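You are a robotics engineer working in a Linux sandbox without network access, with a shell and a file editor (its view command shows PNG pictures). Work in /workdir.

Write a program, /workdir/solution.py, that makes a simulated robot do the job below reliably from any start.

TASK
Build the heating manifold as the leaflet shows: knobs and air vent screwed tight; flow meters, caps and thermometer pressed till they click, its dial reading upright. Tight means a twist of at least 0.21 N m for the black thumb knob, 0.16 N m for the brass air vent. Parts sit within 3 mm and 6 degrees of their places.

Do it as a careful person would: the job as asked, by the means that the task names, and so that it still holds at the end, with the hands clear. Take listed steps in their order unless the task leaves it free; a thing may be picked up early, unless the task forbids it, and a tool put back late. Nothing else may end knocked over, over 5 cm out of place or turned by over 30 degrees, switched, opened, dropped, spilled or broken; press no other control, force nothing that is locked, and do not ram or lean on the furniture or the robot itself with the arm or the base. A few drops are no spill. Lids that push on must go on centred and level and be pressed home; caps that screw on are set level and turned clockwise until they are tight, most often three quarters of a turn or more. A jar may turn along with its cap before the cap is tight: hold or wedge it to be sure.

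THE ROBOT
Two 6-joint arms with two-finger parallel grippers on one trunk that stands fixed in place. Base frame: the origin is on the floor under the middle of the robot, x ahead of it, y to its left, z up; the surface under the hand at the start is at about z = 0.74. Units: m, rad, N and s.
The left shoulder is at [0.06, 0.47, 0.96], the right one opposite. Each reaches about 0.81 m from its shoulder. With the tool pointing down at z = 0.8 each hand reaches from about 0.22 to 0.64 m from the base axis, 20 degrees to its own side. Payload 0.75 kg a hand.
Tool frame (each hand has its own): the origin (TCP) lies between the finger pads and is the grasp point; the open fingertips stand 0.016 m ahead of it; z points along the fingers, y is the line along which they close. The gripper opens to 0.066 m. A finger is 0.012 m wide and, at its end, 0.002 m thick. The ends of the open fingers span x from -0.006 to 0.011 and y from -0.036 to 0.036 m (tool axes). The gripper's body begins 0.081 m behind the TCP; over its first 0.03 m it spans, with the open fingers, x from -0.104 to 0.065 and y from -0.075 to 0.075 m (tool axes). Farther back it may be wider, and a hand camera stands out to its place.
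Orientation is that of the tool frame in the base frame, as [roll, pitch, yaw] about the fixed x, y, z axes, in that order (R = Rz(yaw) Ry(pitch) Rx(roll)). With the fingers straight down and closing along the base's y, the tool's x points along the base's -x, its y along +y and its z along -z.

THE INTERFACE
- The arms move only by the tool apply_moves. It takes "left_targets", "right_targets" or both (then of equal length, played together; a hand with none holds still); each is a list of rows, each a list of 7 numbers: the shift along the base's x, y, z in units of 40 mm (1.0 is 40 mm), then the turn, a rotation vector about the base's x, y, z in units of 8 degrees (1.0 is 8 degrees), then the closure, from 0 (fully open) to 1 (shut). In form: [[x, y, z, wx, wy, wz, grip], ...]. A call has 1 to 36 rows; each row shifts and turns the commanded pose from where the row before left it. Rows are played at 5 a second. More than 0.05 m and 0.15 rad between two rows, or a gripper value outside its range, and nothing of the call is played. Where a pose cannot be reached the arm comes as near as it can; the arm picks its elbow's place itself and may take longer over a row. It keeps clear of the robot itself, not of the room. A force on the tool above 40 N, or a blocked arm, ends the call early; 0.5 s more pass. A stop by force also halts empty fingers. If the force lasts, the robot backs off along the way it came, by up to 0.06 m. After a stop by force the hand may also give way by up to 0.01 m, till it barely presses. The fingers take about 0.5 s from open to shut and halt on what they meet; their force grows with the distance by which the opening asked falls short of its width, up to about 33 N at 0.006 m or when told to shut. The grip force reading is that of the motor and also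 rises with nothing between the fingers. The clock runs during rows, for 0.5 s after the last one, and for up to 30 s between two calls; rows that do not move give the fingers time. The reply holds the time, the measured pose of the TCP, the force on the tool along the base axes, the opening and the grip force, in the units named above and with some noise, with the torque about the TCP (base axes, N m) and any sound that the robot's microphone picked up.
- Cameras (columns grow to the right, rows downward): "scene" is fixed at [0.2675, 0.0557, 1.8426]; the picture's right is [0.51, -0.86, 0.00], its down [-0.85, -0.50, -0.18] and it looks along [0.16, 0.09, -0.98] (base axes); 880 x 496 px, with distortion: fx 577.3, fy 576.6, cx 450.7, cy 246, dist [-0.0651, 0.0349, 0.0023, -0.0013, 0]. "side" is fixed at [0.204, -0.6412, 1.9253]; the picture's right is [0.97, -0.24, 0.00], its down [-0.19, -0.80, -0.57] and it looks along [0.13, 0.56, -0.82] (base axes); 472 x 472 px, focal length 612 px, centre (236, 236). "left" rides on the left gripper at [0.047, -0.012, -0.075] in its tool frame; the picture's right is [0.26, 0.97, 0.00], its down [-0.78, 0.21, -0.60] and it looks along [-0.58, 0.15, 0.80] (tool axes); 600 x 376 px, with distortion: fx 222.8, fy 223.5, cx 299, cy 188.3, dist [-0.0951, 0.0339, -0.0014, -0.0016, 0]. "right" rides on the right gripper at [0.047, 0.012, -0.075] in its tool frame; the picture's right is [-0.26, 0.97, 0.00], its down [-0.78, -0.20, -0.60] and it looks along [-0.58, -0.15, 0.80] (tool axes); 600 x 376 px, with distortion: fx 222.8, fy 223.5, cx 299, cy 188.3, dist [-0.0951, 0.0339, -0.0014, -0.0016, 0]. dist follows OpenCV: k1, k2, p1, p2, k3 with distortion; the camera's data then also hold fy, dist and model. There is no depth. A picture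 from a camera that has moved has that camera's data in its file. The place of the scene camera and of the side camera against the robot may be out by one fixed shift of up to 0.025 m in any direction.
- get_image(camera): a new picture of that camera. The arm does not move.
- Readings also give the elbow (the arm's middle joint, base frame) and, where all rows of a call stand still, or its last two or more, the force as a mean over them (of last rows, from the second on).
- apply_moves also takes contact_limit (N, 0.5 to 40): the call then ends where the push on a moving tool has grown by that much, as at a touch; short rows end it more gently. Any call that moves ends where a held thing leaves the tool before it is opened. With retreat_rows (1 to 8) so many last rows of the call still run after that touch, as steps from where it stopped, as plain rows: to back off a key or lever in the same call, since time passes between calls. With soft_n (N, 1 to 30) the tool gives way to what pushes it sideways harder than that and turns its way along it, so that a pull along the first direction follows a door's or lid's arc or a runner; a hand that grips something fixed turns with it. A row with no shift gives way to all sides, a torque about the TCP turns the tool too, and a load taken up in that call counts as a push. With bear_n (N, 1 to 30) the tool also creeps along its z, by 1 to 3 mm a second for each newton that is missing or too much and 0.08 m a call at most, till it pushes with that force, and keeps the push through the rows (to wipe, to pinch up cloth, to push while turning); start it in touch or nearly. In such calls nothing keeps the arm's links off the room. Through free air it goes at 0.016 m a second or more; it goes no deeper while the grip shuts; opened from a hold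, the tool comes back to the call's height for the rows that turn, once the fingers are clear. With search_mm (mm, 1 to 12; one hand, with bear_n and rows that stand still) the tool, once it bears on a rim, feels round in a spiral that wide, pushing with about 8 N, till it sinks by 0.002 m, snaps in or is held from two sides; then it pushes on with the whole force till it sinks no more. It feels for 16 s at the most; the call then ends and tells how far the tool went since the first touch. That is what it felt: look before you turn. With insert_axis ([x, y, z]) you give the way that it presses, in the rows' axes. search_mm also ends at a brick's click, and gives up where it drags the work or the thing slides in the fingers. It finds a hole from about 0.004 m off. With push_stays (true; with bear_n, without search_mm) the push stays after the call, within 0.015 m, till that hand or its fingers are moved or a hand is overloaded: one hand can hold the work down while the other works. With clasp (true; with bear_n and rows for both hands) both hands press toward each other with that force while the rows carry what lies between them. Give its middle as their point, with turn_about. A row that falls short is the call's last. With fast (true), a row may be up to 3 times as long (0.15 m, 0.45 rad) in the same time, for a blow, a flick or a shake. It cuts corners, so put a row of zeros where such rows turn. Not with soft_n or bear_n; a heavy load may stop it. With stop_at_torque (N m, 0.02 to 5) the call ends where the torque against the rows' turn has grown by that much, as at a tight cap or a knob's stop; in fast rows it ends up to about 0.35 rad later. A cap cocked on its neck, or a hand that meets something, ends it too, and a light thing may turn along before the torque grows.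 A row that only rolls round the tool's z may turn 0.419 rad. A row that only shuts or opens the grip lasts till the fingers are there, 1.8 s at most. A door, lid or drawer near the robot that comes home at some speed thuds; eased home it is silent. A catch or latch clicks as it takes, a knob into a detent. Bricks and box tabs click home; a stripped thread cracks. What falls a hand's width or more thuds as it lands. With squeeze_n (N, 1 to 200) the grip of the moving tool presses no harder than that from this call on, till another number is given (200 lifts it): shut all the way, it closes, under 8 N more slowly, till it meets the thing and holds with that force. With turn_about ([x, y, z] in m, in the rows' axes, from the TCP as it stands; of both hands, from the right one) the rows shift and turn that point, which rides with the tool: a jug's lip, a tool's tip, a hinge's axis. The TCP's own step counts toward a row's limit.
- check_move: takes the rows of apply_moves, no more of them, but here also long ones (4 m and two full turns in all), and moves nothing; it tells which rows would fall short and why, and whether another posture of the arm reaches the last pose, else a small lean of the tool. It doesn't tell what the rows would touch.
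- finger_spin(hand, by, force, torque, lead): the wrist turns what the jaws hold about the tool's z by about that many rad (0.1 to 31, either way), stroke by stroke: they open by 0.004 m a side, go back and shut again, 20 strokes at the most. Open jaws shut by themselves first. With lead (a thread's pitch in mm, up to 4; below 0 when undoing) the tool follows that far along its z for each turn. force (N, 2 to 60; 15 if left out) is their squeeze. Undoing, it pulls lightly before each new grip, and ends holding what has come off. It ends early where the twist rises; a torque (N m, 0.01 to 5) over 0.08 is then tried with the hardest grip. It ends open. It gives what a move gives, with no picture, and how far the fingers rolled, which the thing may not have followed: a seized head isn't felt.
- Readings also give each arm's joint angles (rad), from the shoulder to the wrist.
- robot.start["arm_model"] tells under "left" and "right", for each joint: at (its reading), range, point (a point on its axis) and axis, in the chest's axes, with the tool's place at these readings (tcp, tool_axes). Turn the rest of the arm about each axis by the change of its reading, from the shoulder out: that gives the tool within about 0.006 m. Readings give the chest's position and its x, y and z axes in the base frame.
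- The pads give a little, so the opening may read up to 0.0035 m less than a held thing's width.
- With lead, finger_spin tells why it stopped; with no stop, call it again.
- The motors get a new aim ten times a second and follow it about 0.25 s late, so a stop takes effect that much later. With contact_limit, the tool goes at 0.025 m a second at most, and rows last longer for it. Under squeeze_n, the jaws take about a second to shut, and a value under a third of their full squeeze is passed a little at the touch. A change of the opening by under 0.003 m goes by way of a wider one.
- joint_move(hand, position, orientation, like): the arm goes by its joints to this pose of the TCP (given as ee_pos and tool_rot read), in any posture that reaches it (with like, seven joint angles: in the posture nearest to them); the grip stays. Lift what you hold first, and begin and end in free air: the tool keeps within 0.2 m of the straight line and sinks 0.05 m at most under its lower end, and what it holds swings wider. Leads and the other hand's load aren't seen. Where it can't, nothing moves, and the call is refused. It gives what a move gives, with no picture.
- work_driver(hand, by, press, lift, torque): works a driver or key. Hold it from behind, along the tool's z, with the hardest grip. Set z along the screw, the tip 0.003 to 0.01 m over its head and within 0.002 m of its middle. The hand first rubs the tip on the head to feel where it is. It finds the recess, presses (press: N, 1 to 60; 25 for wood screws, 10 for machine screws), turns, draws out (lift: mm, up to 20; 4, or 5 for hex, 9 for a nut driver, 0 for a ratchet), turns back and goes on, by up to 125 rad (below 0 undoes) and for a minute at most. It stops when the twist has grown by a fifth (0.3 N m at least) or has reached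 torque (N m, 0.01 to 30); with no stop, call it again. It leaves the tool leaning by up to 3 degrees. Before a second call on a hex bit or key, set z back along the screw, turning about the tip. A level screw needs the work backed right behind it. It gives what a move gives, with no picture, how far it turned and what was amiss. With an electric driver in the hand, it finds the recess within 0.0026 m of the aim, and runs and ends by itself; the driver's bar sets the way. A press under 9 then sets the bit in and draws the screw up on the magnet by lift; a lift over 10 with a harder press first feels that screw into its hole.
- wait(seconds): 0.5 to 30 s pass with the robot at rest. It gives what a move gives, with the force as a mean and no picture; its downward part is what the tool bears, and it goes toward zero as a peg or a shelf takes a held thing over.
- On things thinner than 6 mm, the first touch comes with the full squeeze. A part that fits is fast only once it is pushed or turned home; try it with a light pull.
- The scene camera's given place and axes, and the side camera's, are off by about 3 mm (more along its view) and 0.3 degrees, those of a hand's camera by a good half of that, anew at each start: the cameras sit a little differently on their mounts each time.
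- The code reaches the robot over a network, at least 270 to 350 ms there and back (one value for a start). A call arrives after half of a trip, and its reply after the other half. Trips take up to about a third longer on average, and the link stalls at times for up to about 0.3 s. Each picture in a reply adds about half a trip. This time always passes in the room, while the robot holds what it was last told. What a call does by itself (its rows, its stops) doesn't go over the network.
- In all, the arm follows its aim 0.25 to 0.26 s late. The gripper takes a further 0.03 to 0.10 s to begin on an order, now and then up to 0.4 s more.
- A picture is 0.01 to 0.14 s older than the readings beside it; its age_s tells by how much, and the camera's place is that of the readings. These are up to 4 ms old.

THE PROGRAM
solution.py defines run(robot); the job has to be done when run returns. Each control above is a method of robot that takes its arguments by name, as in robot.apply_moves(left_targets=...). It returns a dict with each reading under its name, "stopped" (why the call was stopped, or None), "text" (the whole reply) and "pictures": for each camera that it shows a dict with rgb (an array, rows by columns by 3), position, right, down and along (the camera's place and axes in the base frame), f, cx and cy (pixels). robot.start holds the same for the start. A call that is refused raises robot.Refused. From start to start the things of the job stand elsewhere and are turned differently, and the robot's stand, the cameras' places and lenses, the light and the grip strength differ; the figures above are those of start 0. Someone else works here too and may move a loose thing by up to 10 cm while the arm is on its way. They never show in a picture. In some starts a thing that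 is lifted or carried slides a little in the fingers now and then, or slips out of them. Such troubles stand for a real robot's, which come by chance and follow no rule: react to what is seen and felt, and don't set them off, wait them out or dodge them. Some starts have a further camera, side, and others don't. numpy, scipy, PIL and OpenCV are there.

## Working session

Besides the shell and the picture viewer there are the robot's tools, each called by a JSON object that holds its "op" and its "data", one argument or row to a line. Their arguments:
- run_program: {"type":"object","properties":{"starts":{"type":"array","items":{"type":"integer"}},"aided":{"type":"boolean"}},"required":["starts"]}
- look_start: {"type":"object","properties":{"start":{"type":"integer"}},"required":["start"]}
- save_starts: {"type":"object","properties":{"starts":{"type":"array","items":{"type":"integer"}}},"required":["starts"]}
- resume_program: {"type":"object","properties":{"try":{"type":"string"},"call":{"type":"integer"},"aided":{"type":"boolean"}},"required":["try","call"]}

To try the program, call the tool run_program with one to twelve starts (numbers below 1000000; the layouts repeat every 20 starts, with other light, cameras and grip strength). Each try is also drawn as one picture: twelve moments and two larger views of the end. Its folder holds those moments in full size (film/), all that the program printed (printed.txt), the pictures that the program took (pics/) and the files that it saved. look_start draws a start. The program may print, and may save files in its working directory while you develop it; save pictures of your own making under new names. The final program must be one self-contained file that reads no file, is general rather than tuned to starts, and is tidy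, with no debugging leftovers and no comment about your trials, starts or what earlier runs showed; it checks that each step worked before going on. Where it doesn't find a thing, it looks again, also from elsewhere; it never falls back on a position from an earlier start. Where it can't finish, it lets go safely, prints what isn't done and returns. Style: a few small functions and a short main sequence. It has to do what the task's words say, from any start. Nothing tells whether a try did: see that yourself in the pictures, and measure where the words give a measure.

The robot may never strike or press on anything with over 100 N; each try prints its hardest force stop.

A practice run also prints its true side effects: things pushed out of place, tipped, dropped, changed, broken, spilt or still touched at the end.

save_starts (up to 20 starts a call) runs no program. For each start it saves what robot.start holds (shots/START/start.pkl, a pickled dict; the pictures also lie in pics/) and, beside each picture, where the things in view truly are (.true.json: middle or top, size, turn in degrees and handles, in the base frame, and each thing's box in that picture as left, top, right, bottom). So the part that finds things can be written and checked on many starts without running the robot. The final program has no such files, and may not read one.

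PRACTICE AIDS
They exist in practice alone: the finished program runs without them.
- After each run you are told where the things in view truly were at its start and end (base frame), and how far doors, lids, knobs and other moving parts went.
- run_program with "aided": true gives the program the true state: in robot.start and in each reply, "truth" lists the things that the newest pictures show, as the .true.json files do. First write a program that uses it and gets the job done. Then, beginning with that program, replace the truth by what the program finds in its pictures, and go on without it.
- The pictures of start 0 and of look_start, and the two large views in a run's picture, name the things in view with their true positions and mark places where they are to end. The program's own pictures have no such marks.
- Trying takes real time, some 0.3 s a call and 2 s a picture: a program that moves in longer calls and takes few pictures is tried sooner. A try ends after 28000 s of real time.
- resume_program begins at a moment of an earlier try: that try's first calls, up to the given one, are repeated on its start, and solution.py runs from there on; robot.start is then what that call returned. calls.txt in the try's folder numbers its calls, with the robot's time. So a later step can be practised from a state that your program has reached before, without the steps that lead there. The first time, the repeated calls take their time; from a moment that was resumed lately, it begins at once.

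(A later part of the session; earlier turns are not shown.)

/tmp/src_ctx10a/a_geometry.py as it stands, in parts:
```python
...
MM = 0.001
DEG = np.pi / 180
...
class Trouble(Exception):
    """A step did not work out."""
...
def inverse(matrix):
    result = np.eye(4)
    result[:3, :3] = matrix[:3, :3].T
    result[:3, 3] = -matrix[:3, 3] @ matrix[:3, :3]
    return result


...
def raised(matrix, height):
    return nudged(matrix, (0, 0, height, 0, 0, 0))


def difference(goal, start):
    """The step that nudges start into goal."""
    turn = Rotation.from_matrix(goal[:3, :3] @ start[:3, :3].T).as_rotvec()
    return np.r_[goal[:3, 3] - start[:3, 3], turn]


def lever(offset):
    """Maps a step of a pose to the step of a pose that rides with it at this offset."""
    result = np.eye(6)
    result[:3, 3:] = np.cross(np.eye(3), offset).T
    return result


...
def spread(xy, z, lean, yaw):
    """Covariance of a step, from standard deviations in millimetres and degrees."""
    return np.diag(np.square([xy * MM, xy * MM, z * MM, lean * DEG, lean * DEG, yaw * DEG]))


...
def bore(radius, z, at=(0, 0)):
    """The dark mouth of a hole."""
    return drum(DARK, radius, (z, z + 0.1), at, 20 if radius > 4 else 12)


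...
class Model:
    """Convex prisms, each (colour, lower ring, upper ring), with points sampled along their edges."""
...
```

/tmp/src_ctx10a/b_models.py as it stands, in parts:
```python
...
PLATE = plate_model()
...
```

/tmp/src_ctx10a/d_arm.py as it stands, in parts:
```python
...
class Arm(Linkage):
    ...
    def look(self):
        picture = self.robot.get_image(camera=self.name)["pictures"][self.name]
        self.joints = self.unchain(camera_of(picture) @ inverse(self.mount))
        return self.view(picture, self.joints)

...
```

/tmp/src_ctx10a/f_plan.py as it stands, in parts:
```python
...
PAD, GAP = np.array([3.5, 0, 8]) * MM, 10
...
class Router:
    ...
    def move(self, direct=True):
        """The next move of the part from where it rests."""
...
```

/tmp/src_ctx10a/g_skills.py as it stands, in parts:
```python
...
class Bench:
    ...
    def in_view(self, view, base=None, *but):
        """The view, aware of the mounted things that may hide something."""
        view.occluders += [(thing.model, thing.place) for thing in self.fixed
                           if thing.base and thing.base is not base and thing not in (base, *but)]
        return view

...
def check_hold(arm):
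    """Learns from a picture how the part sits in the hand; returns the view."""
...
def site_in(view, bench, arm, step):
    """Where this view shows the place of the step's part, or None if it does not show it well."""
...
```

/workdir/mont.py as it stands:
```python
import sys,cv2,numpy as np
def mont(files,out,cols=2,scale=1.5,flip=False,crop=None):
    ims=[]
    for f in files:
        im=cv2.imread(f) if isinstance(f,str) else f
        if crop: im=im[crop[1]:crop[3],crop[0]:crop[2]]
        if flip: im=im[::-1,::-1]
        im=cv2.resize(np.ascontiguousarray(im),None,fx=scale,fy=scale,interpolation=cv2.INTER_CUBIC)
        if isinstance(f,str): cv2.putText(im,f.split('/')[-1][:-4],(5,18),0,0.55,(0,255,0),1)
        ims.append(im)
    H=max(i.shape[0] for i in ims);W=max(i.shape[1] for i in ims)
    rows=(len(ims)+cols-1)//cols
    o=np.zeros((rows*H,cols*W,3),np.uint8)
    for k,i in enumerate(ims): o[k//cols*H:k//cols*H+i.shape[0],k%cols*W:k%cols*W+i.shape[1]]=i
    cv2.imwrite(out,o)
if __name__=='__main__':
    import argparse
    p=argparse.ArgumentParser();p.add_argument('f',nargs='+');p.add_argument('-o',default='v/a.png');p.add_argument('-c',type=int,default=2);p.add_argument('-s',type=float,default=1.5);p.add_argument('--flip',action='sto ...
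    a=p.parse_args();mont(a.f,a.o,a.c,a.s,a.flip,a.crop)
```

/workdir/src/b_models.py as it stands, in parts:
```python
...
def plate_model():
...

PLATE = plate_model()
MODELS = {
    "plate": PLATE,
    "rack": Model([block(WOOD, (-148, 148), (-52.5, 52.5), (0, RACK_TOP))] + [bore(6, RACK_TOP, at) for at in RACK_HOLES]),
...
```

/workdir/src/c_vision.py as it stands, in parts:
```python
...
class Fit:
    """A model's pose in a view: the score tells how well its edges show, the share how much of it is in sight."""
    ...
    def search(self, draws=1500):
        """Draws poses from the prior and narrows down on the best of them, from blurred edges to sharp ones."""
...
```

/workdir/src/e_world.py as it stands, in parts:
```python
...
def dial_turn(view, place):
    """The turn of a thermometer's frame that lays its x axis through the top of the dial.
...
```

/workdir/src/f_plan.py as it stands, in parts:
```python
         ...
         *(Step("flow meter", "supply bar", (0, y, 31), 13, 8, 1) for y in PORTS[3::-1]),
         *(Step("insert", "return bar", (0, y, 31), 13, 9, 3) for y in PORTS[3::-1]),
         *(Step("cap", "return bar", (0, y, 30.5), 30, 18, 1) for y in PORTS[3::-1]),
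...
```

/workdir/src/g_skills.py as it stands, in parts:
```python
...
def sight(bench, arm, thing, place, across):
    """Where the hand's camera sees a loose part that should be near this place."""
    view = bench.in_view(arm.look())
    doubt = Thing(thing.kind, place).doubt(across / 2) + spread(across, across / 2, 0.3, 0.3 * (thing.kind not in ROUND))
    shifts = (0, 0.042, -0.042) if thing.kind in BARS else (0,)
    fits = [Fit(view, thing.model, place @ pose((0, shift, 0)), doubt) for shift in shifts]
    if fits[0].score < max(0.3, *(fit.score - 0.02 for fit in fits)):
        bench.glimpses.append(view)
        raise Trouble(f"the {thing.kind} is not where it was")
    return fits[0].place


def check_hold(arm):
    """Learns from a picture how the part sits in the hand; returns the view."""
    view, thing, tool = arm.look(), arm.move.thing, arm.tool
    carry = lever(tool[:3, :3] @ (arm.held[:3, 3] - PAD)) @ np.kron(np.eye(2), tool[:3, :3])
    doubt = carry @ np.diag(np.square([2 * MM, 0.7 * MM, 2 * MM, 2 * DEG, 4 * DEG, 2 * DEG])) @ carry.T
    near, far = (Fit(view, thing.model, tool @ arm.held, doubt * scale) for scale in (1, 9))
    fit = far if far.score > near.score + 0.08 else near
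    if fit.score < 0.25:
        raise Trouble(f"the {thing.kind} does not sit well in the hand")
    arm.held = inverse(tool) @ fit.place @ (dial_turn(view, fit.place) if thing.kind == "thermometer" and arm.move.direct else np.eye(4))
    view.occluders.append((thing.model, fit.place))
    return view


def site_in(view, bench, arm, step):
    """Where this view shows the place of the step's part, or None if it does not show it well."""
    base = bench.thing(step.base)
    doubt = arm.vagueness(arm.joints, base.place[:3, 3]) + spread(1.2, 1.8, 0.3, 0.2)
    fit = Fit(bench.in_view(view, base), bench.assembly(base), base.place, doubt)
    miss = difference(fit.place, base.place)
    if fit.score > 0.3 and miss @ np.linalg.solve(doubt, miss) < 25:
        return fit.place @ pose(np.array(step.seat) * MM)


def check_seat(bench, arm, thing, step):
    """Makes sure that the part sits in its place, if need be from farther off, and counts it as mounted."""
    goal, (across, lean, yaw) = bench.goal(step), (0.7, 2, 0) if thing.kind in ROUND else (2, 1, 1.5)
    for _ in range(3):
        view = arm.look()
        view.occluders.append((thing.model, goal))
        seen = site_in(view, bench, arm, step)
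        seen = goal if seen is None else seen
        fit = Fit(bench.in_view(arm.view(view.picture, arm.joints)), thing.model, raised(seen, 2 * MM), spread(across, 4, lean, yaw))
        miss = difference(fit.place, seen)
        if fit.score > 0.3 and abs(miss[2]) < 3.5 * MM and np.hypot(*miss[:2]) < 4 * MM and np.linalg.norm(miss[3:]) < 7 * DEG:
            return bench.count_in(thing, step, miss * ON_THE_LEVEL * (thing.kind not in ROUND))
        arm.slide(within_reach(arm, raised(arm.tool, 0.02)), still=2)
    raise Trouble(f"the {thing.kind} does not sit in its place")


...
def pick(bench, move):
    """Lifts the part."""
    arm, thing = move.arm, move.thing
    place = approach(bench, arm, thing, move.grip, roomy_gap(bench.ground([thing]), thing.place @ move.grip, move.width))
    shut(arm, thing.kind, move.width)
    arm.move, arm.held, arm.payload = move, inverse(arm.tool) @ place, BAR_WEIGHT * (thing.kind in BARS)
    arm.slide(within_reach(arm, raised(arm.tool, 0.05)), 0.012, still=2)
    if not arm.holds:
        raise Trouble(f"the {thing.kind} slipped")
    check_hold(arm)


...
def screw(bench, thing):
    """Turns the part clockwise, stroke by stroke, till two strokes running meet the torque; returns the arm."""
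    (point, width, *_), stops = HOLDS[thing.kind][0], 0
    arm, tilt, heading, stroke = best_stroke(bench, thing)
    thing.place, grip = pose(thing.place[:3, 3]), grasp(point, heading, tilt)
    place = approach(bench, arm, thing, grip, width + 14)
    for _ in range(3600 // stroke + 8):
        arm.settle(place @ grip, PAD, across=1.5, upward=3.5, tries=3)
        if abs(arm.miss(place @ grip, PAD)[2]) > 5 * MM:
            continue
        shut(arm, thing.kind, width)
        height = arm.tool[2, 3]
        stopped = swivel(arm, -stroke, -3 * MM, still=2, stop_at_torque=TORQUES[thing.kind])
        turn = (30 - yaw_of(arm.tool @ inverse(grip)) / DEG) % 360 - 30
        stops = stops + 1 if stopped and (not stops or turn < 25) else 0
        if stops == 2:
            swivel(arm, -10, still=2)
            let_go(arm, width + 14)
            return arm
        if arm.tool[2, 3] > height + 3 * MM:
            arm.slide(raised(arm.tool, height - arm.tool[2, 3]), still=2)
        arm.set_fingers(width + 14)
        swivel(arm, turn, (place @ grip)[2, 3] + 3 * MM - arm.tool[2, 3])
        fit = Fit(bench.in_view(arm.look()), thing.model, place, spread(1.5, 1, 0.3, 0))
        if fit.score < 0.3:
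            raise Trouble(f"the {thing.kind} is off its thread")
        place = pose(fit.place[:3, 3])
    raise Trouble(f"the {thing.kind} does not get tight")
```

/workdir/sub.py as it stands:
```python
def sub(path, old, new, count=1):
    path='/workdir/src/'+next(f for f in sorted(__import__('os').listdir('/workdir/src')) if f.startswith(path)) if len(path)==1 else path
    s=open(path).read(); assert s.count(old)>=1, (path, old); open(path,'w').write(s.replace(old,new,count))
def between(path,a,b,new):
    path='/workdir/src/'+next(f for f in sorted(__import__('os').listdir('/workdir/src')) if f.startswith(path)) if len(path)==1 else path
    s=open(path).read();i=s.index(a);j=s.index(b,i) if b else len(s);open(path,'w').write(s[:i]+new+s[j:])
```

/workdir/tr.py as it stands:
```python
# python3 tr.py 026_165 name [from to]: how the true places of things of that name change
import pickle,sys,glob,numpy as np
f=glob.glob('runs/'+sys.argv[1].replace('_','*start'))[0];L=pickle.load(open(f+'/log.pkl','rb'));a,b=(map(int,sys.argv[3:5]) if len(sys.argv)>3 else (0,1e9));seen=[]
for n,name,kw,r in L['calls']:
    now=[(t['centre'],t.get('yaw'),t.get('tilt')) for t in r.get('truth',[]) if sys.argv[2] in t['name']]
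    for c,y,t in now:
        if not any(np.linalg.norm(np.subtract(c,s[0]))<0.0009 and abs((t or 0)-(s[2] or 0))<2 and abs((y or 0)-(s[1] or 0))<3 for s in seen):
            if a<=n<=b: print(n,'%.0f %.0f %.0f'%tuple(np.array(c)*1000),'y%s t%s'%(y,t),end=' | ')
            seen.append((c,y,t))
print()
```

View /workdir/v/a.png

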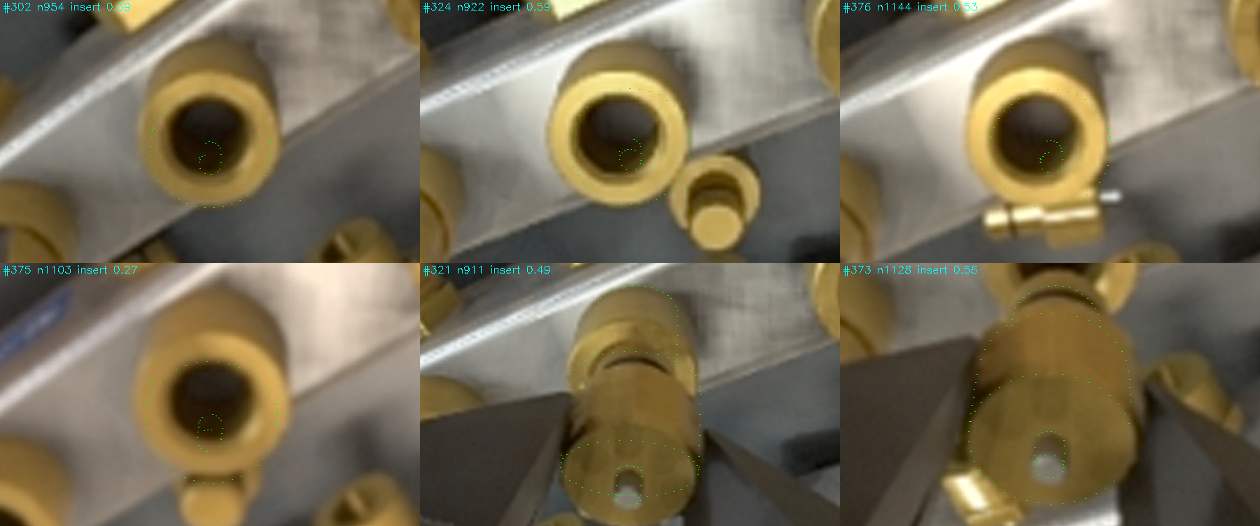

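```bash
cd /workdir && cat > /tmp/a.py <<'E'
exec(open('sub.py').read())
between('g','def check_hold(arm):','def site_in(','''def check_hold(arm, shift=0.4, turn=0.25):
    """Learns from a picture how the part sits in the hand; returns the view.

    The part is taken to have moved by about so many millimetres and degrees, unless the picture clearly shows that it slid.
    """
    view, thing, tool = arm.look(), arm.move.thing, arm.tool
    carry = lever(tool[:3, :3] @ (arm.held[:3, 3] - PAD)) @ np.kron(np.eye(2), tool[:3, :3])
    turn, fits = 2.5 if arm.payload else turn, []
    for handicap, shifts, angles in ((0, (shift, shift / 2, shift), (turn,) * 3), (0.13, (3, 0.7, 3), (1.5, 7, 1.5)), (0.2, (6, 2, 6), (6, 12, 6))):
        doubt = np.diag(np.square(np.r_[np.multiply(shifts, MM), np.multiply(angles, DEG)]))
        fit = Fit(view, thing.model, tool @ arm.held, carry @ doubt @ carry.T)
        fits.append((fit.score - handicap, fit))
    score, fit = max(fits, key=lambda pair: pair[0])
    if score < 0.18:
        raise Trouble(f"the {thing.kind} does not sit well in the hand")
    arm.held = inverse(tool) @ fit.place @ (dial_turn(view, fit.place) if thing.kind == "thermometer" and arm.move.direct else np.eye(4))
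    view.occluders.append((thing.model, fit.place))
    return view


''')
sub('g','''        raise Trouble(f"the {thing.kind} slipped")
    check_hold(arm)''','''        raise Trouble(f"the {thing.kind} slipped")
    check_hold(arm, 1.5, 0.5 if thing.upright else 3)''')
sub('g','''        fit = Fit(bench.in_view(arm.view(view.picture, arm.joints)), thing.model, raised(seen, 2 * MM), spread(across, 4, lean, yaw))
        miss = difference(fit.place, seen)
        if fit.score > 0.3 and abs''','''        view = bench.in_view(arm.view(view.picture, arm.joints))
        fit = Fit(view, thing.model, raised(seen, 2 * MM), spread(across, 4, lean, yaw))
        miss, empty = difference(fit.place, seen), thing.kind == "insert" and Fit(view, OPEN_PORT, seen, spread(0.5, 0.5, 0.1, 0)).score
        if fit.score > max(0.28, empty) and abs''')
sub('b','PLATE = plate_model()\nMODELS = {\n    "plate": PLATE,','OPEN_PORT = Model([bore(6, 13)], 1)\nMODELS = {\n    "plate": plate_model(),')
sub('f','(0, y, 31), 13, 9, 3)','(0, y, 31), 13, 7.5, 2)')
sub('g','if fits[0].score < max(0.3,','if fits[0].score < max(0.26,')
sub('g','''        if fit.score < 0.3:
            raise Trouble(f"the {thing.kind} is off its thread")''','''        if fit.score < 0.23:
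            raise Trouble(f"the {thing.kind} is off its thread")''')
E
python3 - < /tmp/a.py; grep -n "PLATE\b" src/*.py *.py | head -5; cat runs/029_start212/printed.txt | head -5; grep -nE "TROUBLE" runs/029_start212/log.txt | cut -c1-100;  python3 - <<'E'
import subprocess,re
L=open('runs/029_start212/log.txt').read().split('\n')
for i,l in enumerate(L):
    if 'TROUBLE' in l and ('bridge' in l or 'go in' in l):
        j=max(k for k in range(i) if ' pick ' in L[k])
        rows=[re.sub(r' +',' ',x)[:130] for x in L[j:i] if re.search(r'pick |shut|fit#\d+ (bridge|insert)|settle',x) or ('lower' in x and not re.search(r'\) (44|35|26) ->',x))]
        print('\n'.join(rows[:1]+rows[4:22]));print()
E
```

```text
dev2.py:11:        ft=Fit(V,PLATE,pose((*xy,.74)),spread(14,14,.3,1))
dev2.py:24:            ft=Fit(a.view(a.picture,a.joints),PLATE,PL,a.vagueness(a.joints,PL[:3,3]))
exp_011.py:10:            held,goal=offer(L,kind,held,PL@pose((x*MM,0,24*MM)),0.02,PLATE,PL,occl=on)
exp_011.py:17:        held,goal=offer(R,kind,held,PL@pose((0,-.122,.047)),0.026,PLATE,PL,occl=on)
exp_011.py:24:        held,goal=offer(R,kind,held,g,0.019,PLATE,PL,occl=on)
/workdir/runs/029_start212
Step 4, bridge: the bridge does not sit in its place
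Step 13, insert: the insert does not go in
Step 13, insert: the insert does not sit in its place
The manifold is built.
299: 207   447   TROUBLE in check_seat : the bridge does not sit in its place
1027: 936  2066     TROUBLE in insert : the insert does not go in
1114:1016  2250   TROUBLE in check_seat : the insert does not sit in its place
 150 351 pick Move(0.5 bridge(554.0 -218.8 740.1|-0.2 0.1 y66.2) R tilt18 w20 own)
 159 376 shut R bridge 20 -> w19.7 F[-2 -1 3]
 161 378 fit#88 bridge 0.77/0.91 [0.5 -0.5 -0.7|0.1 -0.4 0.1]
 161 378 fit#89 bridge 0.78/0.91 [0.5 -0.5 -0.8|0.1 -0.4 0.1]
 164 387 fit#90 bridge 0.74/0.91 [0.1 -0.2 -0.2|-0.5 0.1 0.1]
 164 387 fit#91 bridge 0.75/0.90 [0.1 -0.2 -0.2|-0.8 0.0 0.1]
 166 389 fit#93 bridge 0.75/0.91 [0.0 0.0 0.0|0.1 -0.1 0.0]
 166 389 fit#94 bridge 0.75/0.91 [0.0 0.0 0.0|0.1 -0.1 0.0]
 174 401 settle R (479.6 -80.0 837.0|19.2 0.5 y179.2) -> False [0.5 1.5 2.9|-0.1 -0.0 0.2]
 175 402 lower R (479.6 -80.2 786.6|-0.8 -0.0 y-0.1) 24 -> 24.15 [2.2 1.5 24.1|1.0 -0.3 -0.2]w19.7 F[-1 -1 2]
 176 404 lower R (479.6 -80.2 786.6|-0.8 -0.0 y-0.1) 15 -> 21.93 [2.6 0.9 21.9|1.0 -0.5 -0.2]w19.7 F[1 2 7]
 179 408 fit#96 bridge 0.75/0.91 [-0.2 -0.1 0.1|-0.4 0.7 0.1]
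 179 408 fit#97 bridge 0.75/0.91 [-0.1 -0.1 0.1|-0.6 0.6 0.1]
 181 411 fit#99 bridge 0.76/0.91 [-0.0 -0.0 -0.0|-0.0 0.2 -0.0]
 181 411 fit#100 bridge 0.57/0.76 [-0.9 1.8 2.5|5.1 -6.1 2.2]
 187 419 settle R (479.1 -79.9 837.0|20.1 0.8 y179.0) -> False [0.2 -0.2 5.5|-0.3 -1.0 -0.1]
 188 420 lower R (479.2 -80.1 786.6|-0.8 0.1 y-0.1) 24 -> 23.31 [-0.5 0.1 23.3|0.4 1.2 0.3]w19.7 F[3 4 0]
 189 422 lower R (479.2 -80.1 786.6|-0.8 0.1 y-0.1) 15 -> 21.38 [-0.0 0.7 21.4|0.7 1.0 -0.2]w19.7 F[-1 -1 3]
 192 426 fit#102 bridge 0.76/0.91 [0.0 0.1 0.1|0.1 -0.1 0.1]

 857 1945 pick Move(0.1 insert(408.4 370.9 740.2|0.0 -0.1 y0.0) L tilt10 w18 own)
 865 1959 shut L insert 18 -> w17.3 F[1 0 3]
 867 1961 fit#288 insert 0.65/0.86 [0.8 0.2 -1.8|-1.4 1.9 0.1]
 867 1961 fit#289 insert 0.64/0.85 [1.1 0.3 -2.5|-1.7 2.3 0.7]
 870 1969 fit#290 insert 0.53/0.85 [2.3 -1.9 -1.6|-2.5 -2.9 0.0]
 870 1969 fit#291 insert 0.42/1.00 [-5.2 -0.5 -13.6|-21.6 -22.3 6.1]
 872 1972 fit#293 insert 0.53/0.85 [0.8 -0.0 -1.3|0.6 0.1 0.1]
 872 1972 fit#294 insert 0.48/0.90 [1.6 0.3 -2.2|2.1 -0.4 0.1]
 876 1977 settle L (440.3 43.7 855.2|7.1 -5.8 y140.3) -> True [0.3 0.3 0.2|-0.2 -0.7 -0.5]
 877 1979 lower L (442.4 43.2 797.0|-0.5 0.1 y-59.6) 15 -> 18.27 [0.0 -0.6 18.3|0.1 0.5 0.0]w17.2 F[ 2 -2 3]
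 878 1981 lower L (442.4 43.2 797.0|-0.5 0.1 y-59.6) 6 -> 9.748 [0.5 -1.3 9.7|-0.1 0.2 -0.1]w17.3 F[0 0 7]
 879 1982 lower L (442.4 43.2 797.0|-0.5 0.1 y-59.6) 3 -> 9.167 [2.9 -2.5 9.2|-0.5 -0.3 -0.1]w17.5 F[ 1 -2 10]
 882 1986 fit#296 insert 0.50/0.94 [-2.3 1.1 2.4|1.7 3.3 0.2]
 882 1986 fit#297 insert 0.54/0.95 [-3.8 2.0 6.1|0.8 1.4 -1.3]
 884 1989 fit#299 insert 0.52/0.92 [0.2 -0.1 -0.5|0.4 0.4 0.3]
 884 1989 fit#300 insert 0.53/0.94 [0.4 -0.1 -0.8|0.7 0.5 1.8]
 888 1995 settle L (439.6 44.2 853.3|10.7 -8.1 y139.7) -> True [-0.1 -0.6 1.3|-0.6 -0.6 -0.0]
 889 1996 lower L (441.9 43.2 796.9|-0.5 0.3 y-59.7) 15 -> 11.55 [-1.3 0.7 11.6|0.7 1.1 -0.0]w17.5 F[-2 2 2]
 890 1998 lower L (441.9 43.2 796.9|-0.5 0.3 y-59.7) 6 -> 10.95 [1.4 -1.6 10.9|-0.1 0.4 -0.1]w17.5 F[ 6 -6 9]
```

```bash
cd /workdir && ./ll 029 212 174 207 125 | grep -vE "fit#.* bridge|offer"; python3 tr.py 029_212 bridge 170 210 | cut -c1-900; python3 lg.py 029_212 95 101 107 111
```

```text
174 settle R (479.6 -80 837|19.2 0.5 y179.2) -> False [0.5 1.5 2.9|-0.1 0 0.2]
175 lower R (479.6 -80.2 786.6|-0.8 0 y-0.1) 24 -> 24.15 [2.2 1.5 24.1|1 -0.3 -0.2]w19.7 F[-1 -1 2]
176 lower R (479.6 -80.2 786.6|-0.8 0 y-0.1) 15 -> 21.93 [2.6 0.9 21.9|1 -0.5 -0.2]w19.7 F[1 2 7]
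178 lower R (478.7 -79.2 787 y0) 44 -> 47.23 [-0.3 0.3 47.2|1 -0.4 0.3]w19.7 F[1 1 3]
179 fit#98 assembly 0.61/0.28 [1.8 -1 -0.7|0.1 -0.8 0]
180 lower R (479.8 -80.2 786.1|-0.8 -0.1 y-0.1) 35 -> 33.74 [-2.2 0.6 33.7|0.3 1.1 0.4]w19.7 F[1 1 3]
181 fit#101 assembly 0.61/0.25 [1.3 -1 -0.6|-0.1 -0.8 -0.1]
181 -> (479.2 -80.1 786.6|-0.8 0.1 y-0.1)
187 settle R (479.1 -79.9 837|20.1 0.8 y179) -> False [0.2 -0.2 5.5|-0.3 -1 -0.1]
188 lower R (479.2 -80.1 786.6|-0.8 0.1 y-0.1) 24 -> 23.31 [-0.5 0.1 23.3|0.4 1.2 0.3]w19.7 F[3 4 0]
189 lower R (479.2 -80.1 786.6|-0.8 0.1 y-0.1) 15 -> 21.38 [0 0.7 21.4|0.7 1 -0.2]w19.7 F[-1 -1 3]
191 lower R (478.7 -79.2 787 y0) 44 -> 47.21 [0.1 0.8 47.2|0.7 0.4 0]w19.7 F[1 1 3]
192 fit#104 assembly 0.61/0.27 [1.5 -0.9 -0.4|0 -0.7 -0.1]
193 lower R (479.4 -80.1 786.6|-0.7 0 y-0.1) 35 -> 35.1 [-0.7 1.1 35.1|0.4 1 -0.1]w19.7 F[1 1 3]
194 fit#107 assembly 0.62/0.25 [1.5 -1 -0.4|0 -0.8 -0.1]
194 -> (479.3 -80.2 786.6|-0.8 0 y-0.1)
196 settle R (479.2 -78.1 837|20.1 0.8 y178.9) -> True [-0.1 0 0.2|0.6 0.6 0.1]
197 lower R (479.3 -78.2 786.6|-0.8 0 y-0.1) 24 -> 24.09 [-0.7 -0.5 24.1|-0.6 -0.6 0.2]w19.7 F[1 1 3]
198 lower R (479.3 -78.2 786.6|-0.8 0 y-0.1) 15 -> 14.44 [0.3 -1.2 14.4|-0.4 -0.6 0.2]w19.7 F[1 2 3]
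199 lower R (479.3 -78.2 786.6|-0.8 0 y-0.1) -1 -> 5.081 [1.6 -1 5.1|-0.2 -1.2 -0.2]w19.7 F[-3 -3 11]
201 let_go R 44 -> 
201 check_seat R bridge(478.7 -79.2 787 y0) bridge@(0, -122, 47)
202 fit#108 assembly 0.60/0.31 [1.4 -1.3 -0.2|0 -0.7 -0.1]
204 fit#110 assembly 0.63/0.32 [2 -1.2 -0.1|0 -0.9 -0.1]
206 fit#112 assembly 0.65/0.32 [1.9 -1.6 -0.3|0 -0.9 -0.1]
207 TROUBLE in check_seat : the bridge does not sit in its place
207 free_hands 
170 477 -72 836 y-90.0 t1 | 171 476 -73 827 y-90.0 t1 | 172 476 -73 823 y-90.0 t1 | 173 476 -73 822 y-90.0 t1 | 174 476 -74 820 y-90.0 t1 | 175 478 -71 818 y-90.0 t2 | 176 479 -71 817 y-90.0 t2 | 177 477 -73 859 y-90.0 t1 | 178 475 -71 842 y-90.0 t2 | 180 475 -72 827 y-90.0 t2 | 184 476 -73 820 y-90.0 t1 | 185 476 -72 820 y-90.0 t2 | 186 478 -70 821 y-90.0 t2 | 187 476 -72 818 y-90.0 t2 | 189 476 -71 816 y-90.0 t2 | 190 478 -72 861 y-90.0 t2 | 191 476 -71 842 y-90.0 t2 | 193 476 -71 829 y-90.0 t2 | 195 475 -69 823 y-90.0 t1 | 196 476 -70 823 y-90.0 t1 | 197 475 -71 818 y-90.0 t1 | 198 476 -71 809 y-90.0 t1 | 199 477 -71 800 y-90.0 t0 | 
```

View /workdir/v/a.png

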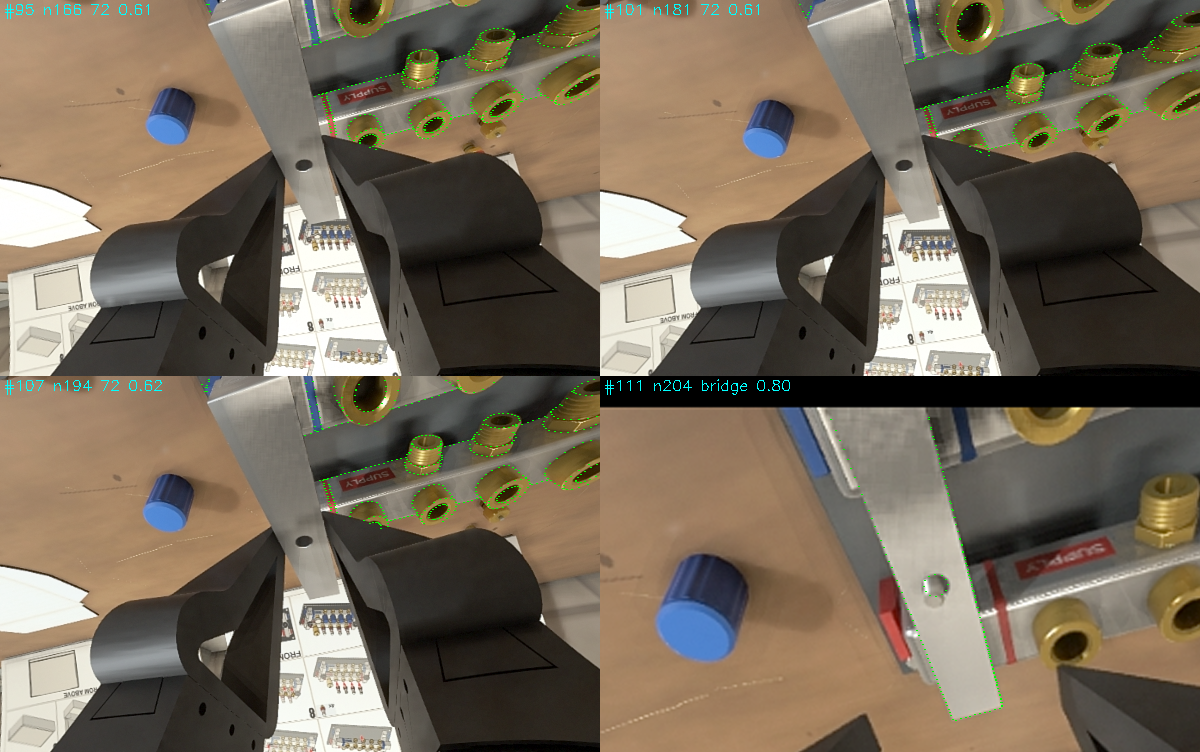

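```bash
cd /workdir && ls && wc -l src/*.py && cat mk.sh
```

```text
ba.py
core.py
dev.py
dev2.py
devwrap.py
exp.py
exp_011.py
exp_012.py
exp_016.py
exp_018.py
exp_019.py
exp_020.py
explib.py
explib2.py
fiterr.py
fr.py
gauge.py
he.py
holds.pkl
holds.py
jl.py
jq.py
kin.py
lg.py
ll
lz.py
mk.sh
mont.py
pics
plot.py
pm.py
replay.py
rs.py
runs
sfit.py
shots
sides.pkl
sides.py
solution.py
spy.py
src
start0
sub.py
sv.py
t_dbg.py
t_fall.py
t_find.py
t_hold.py
t_plan.py
t_port.py
t_re.py
t_show.py
t_slide.py
tp.sh
tr.py
tt.py
v
zst.py
  195 src/a_geometry.py
   80 src/b_models.py
  197 src/c_vision.py
  270 src/d_arm.py
  207 src/e_world.py
  309 src/f_plan.py
  370 src/g_skills.py
   89 src/h_main.py
 1717 total
#!/bin/sh
# mk.sh final | dev | exp
cd /workdir
case "$1" in
 final) cat src/[a-h]_*.py > solution.py;;
 dev) cat src/[a-h]_*.py devwrap.py > solution.py;;
 exp) cat src/[a-h]_*.py devwrap.py exp.py > solution.py;;
esac
python3 -c "import ast;ast.parse(open('solution.py').read())"
```

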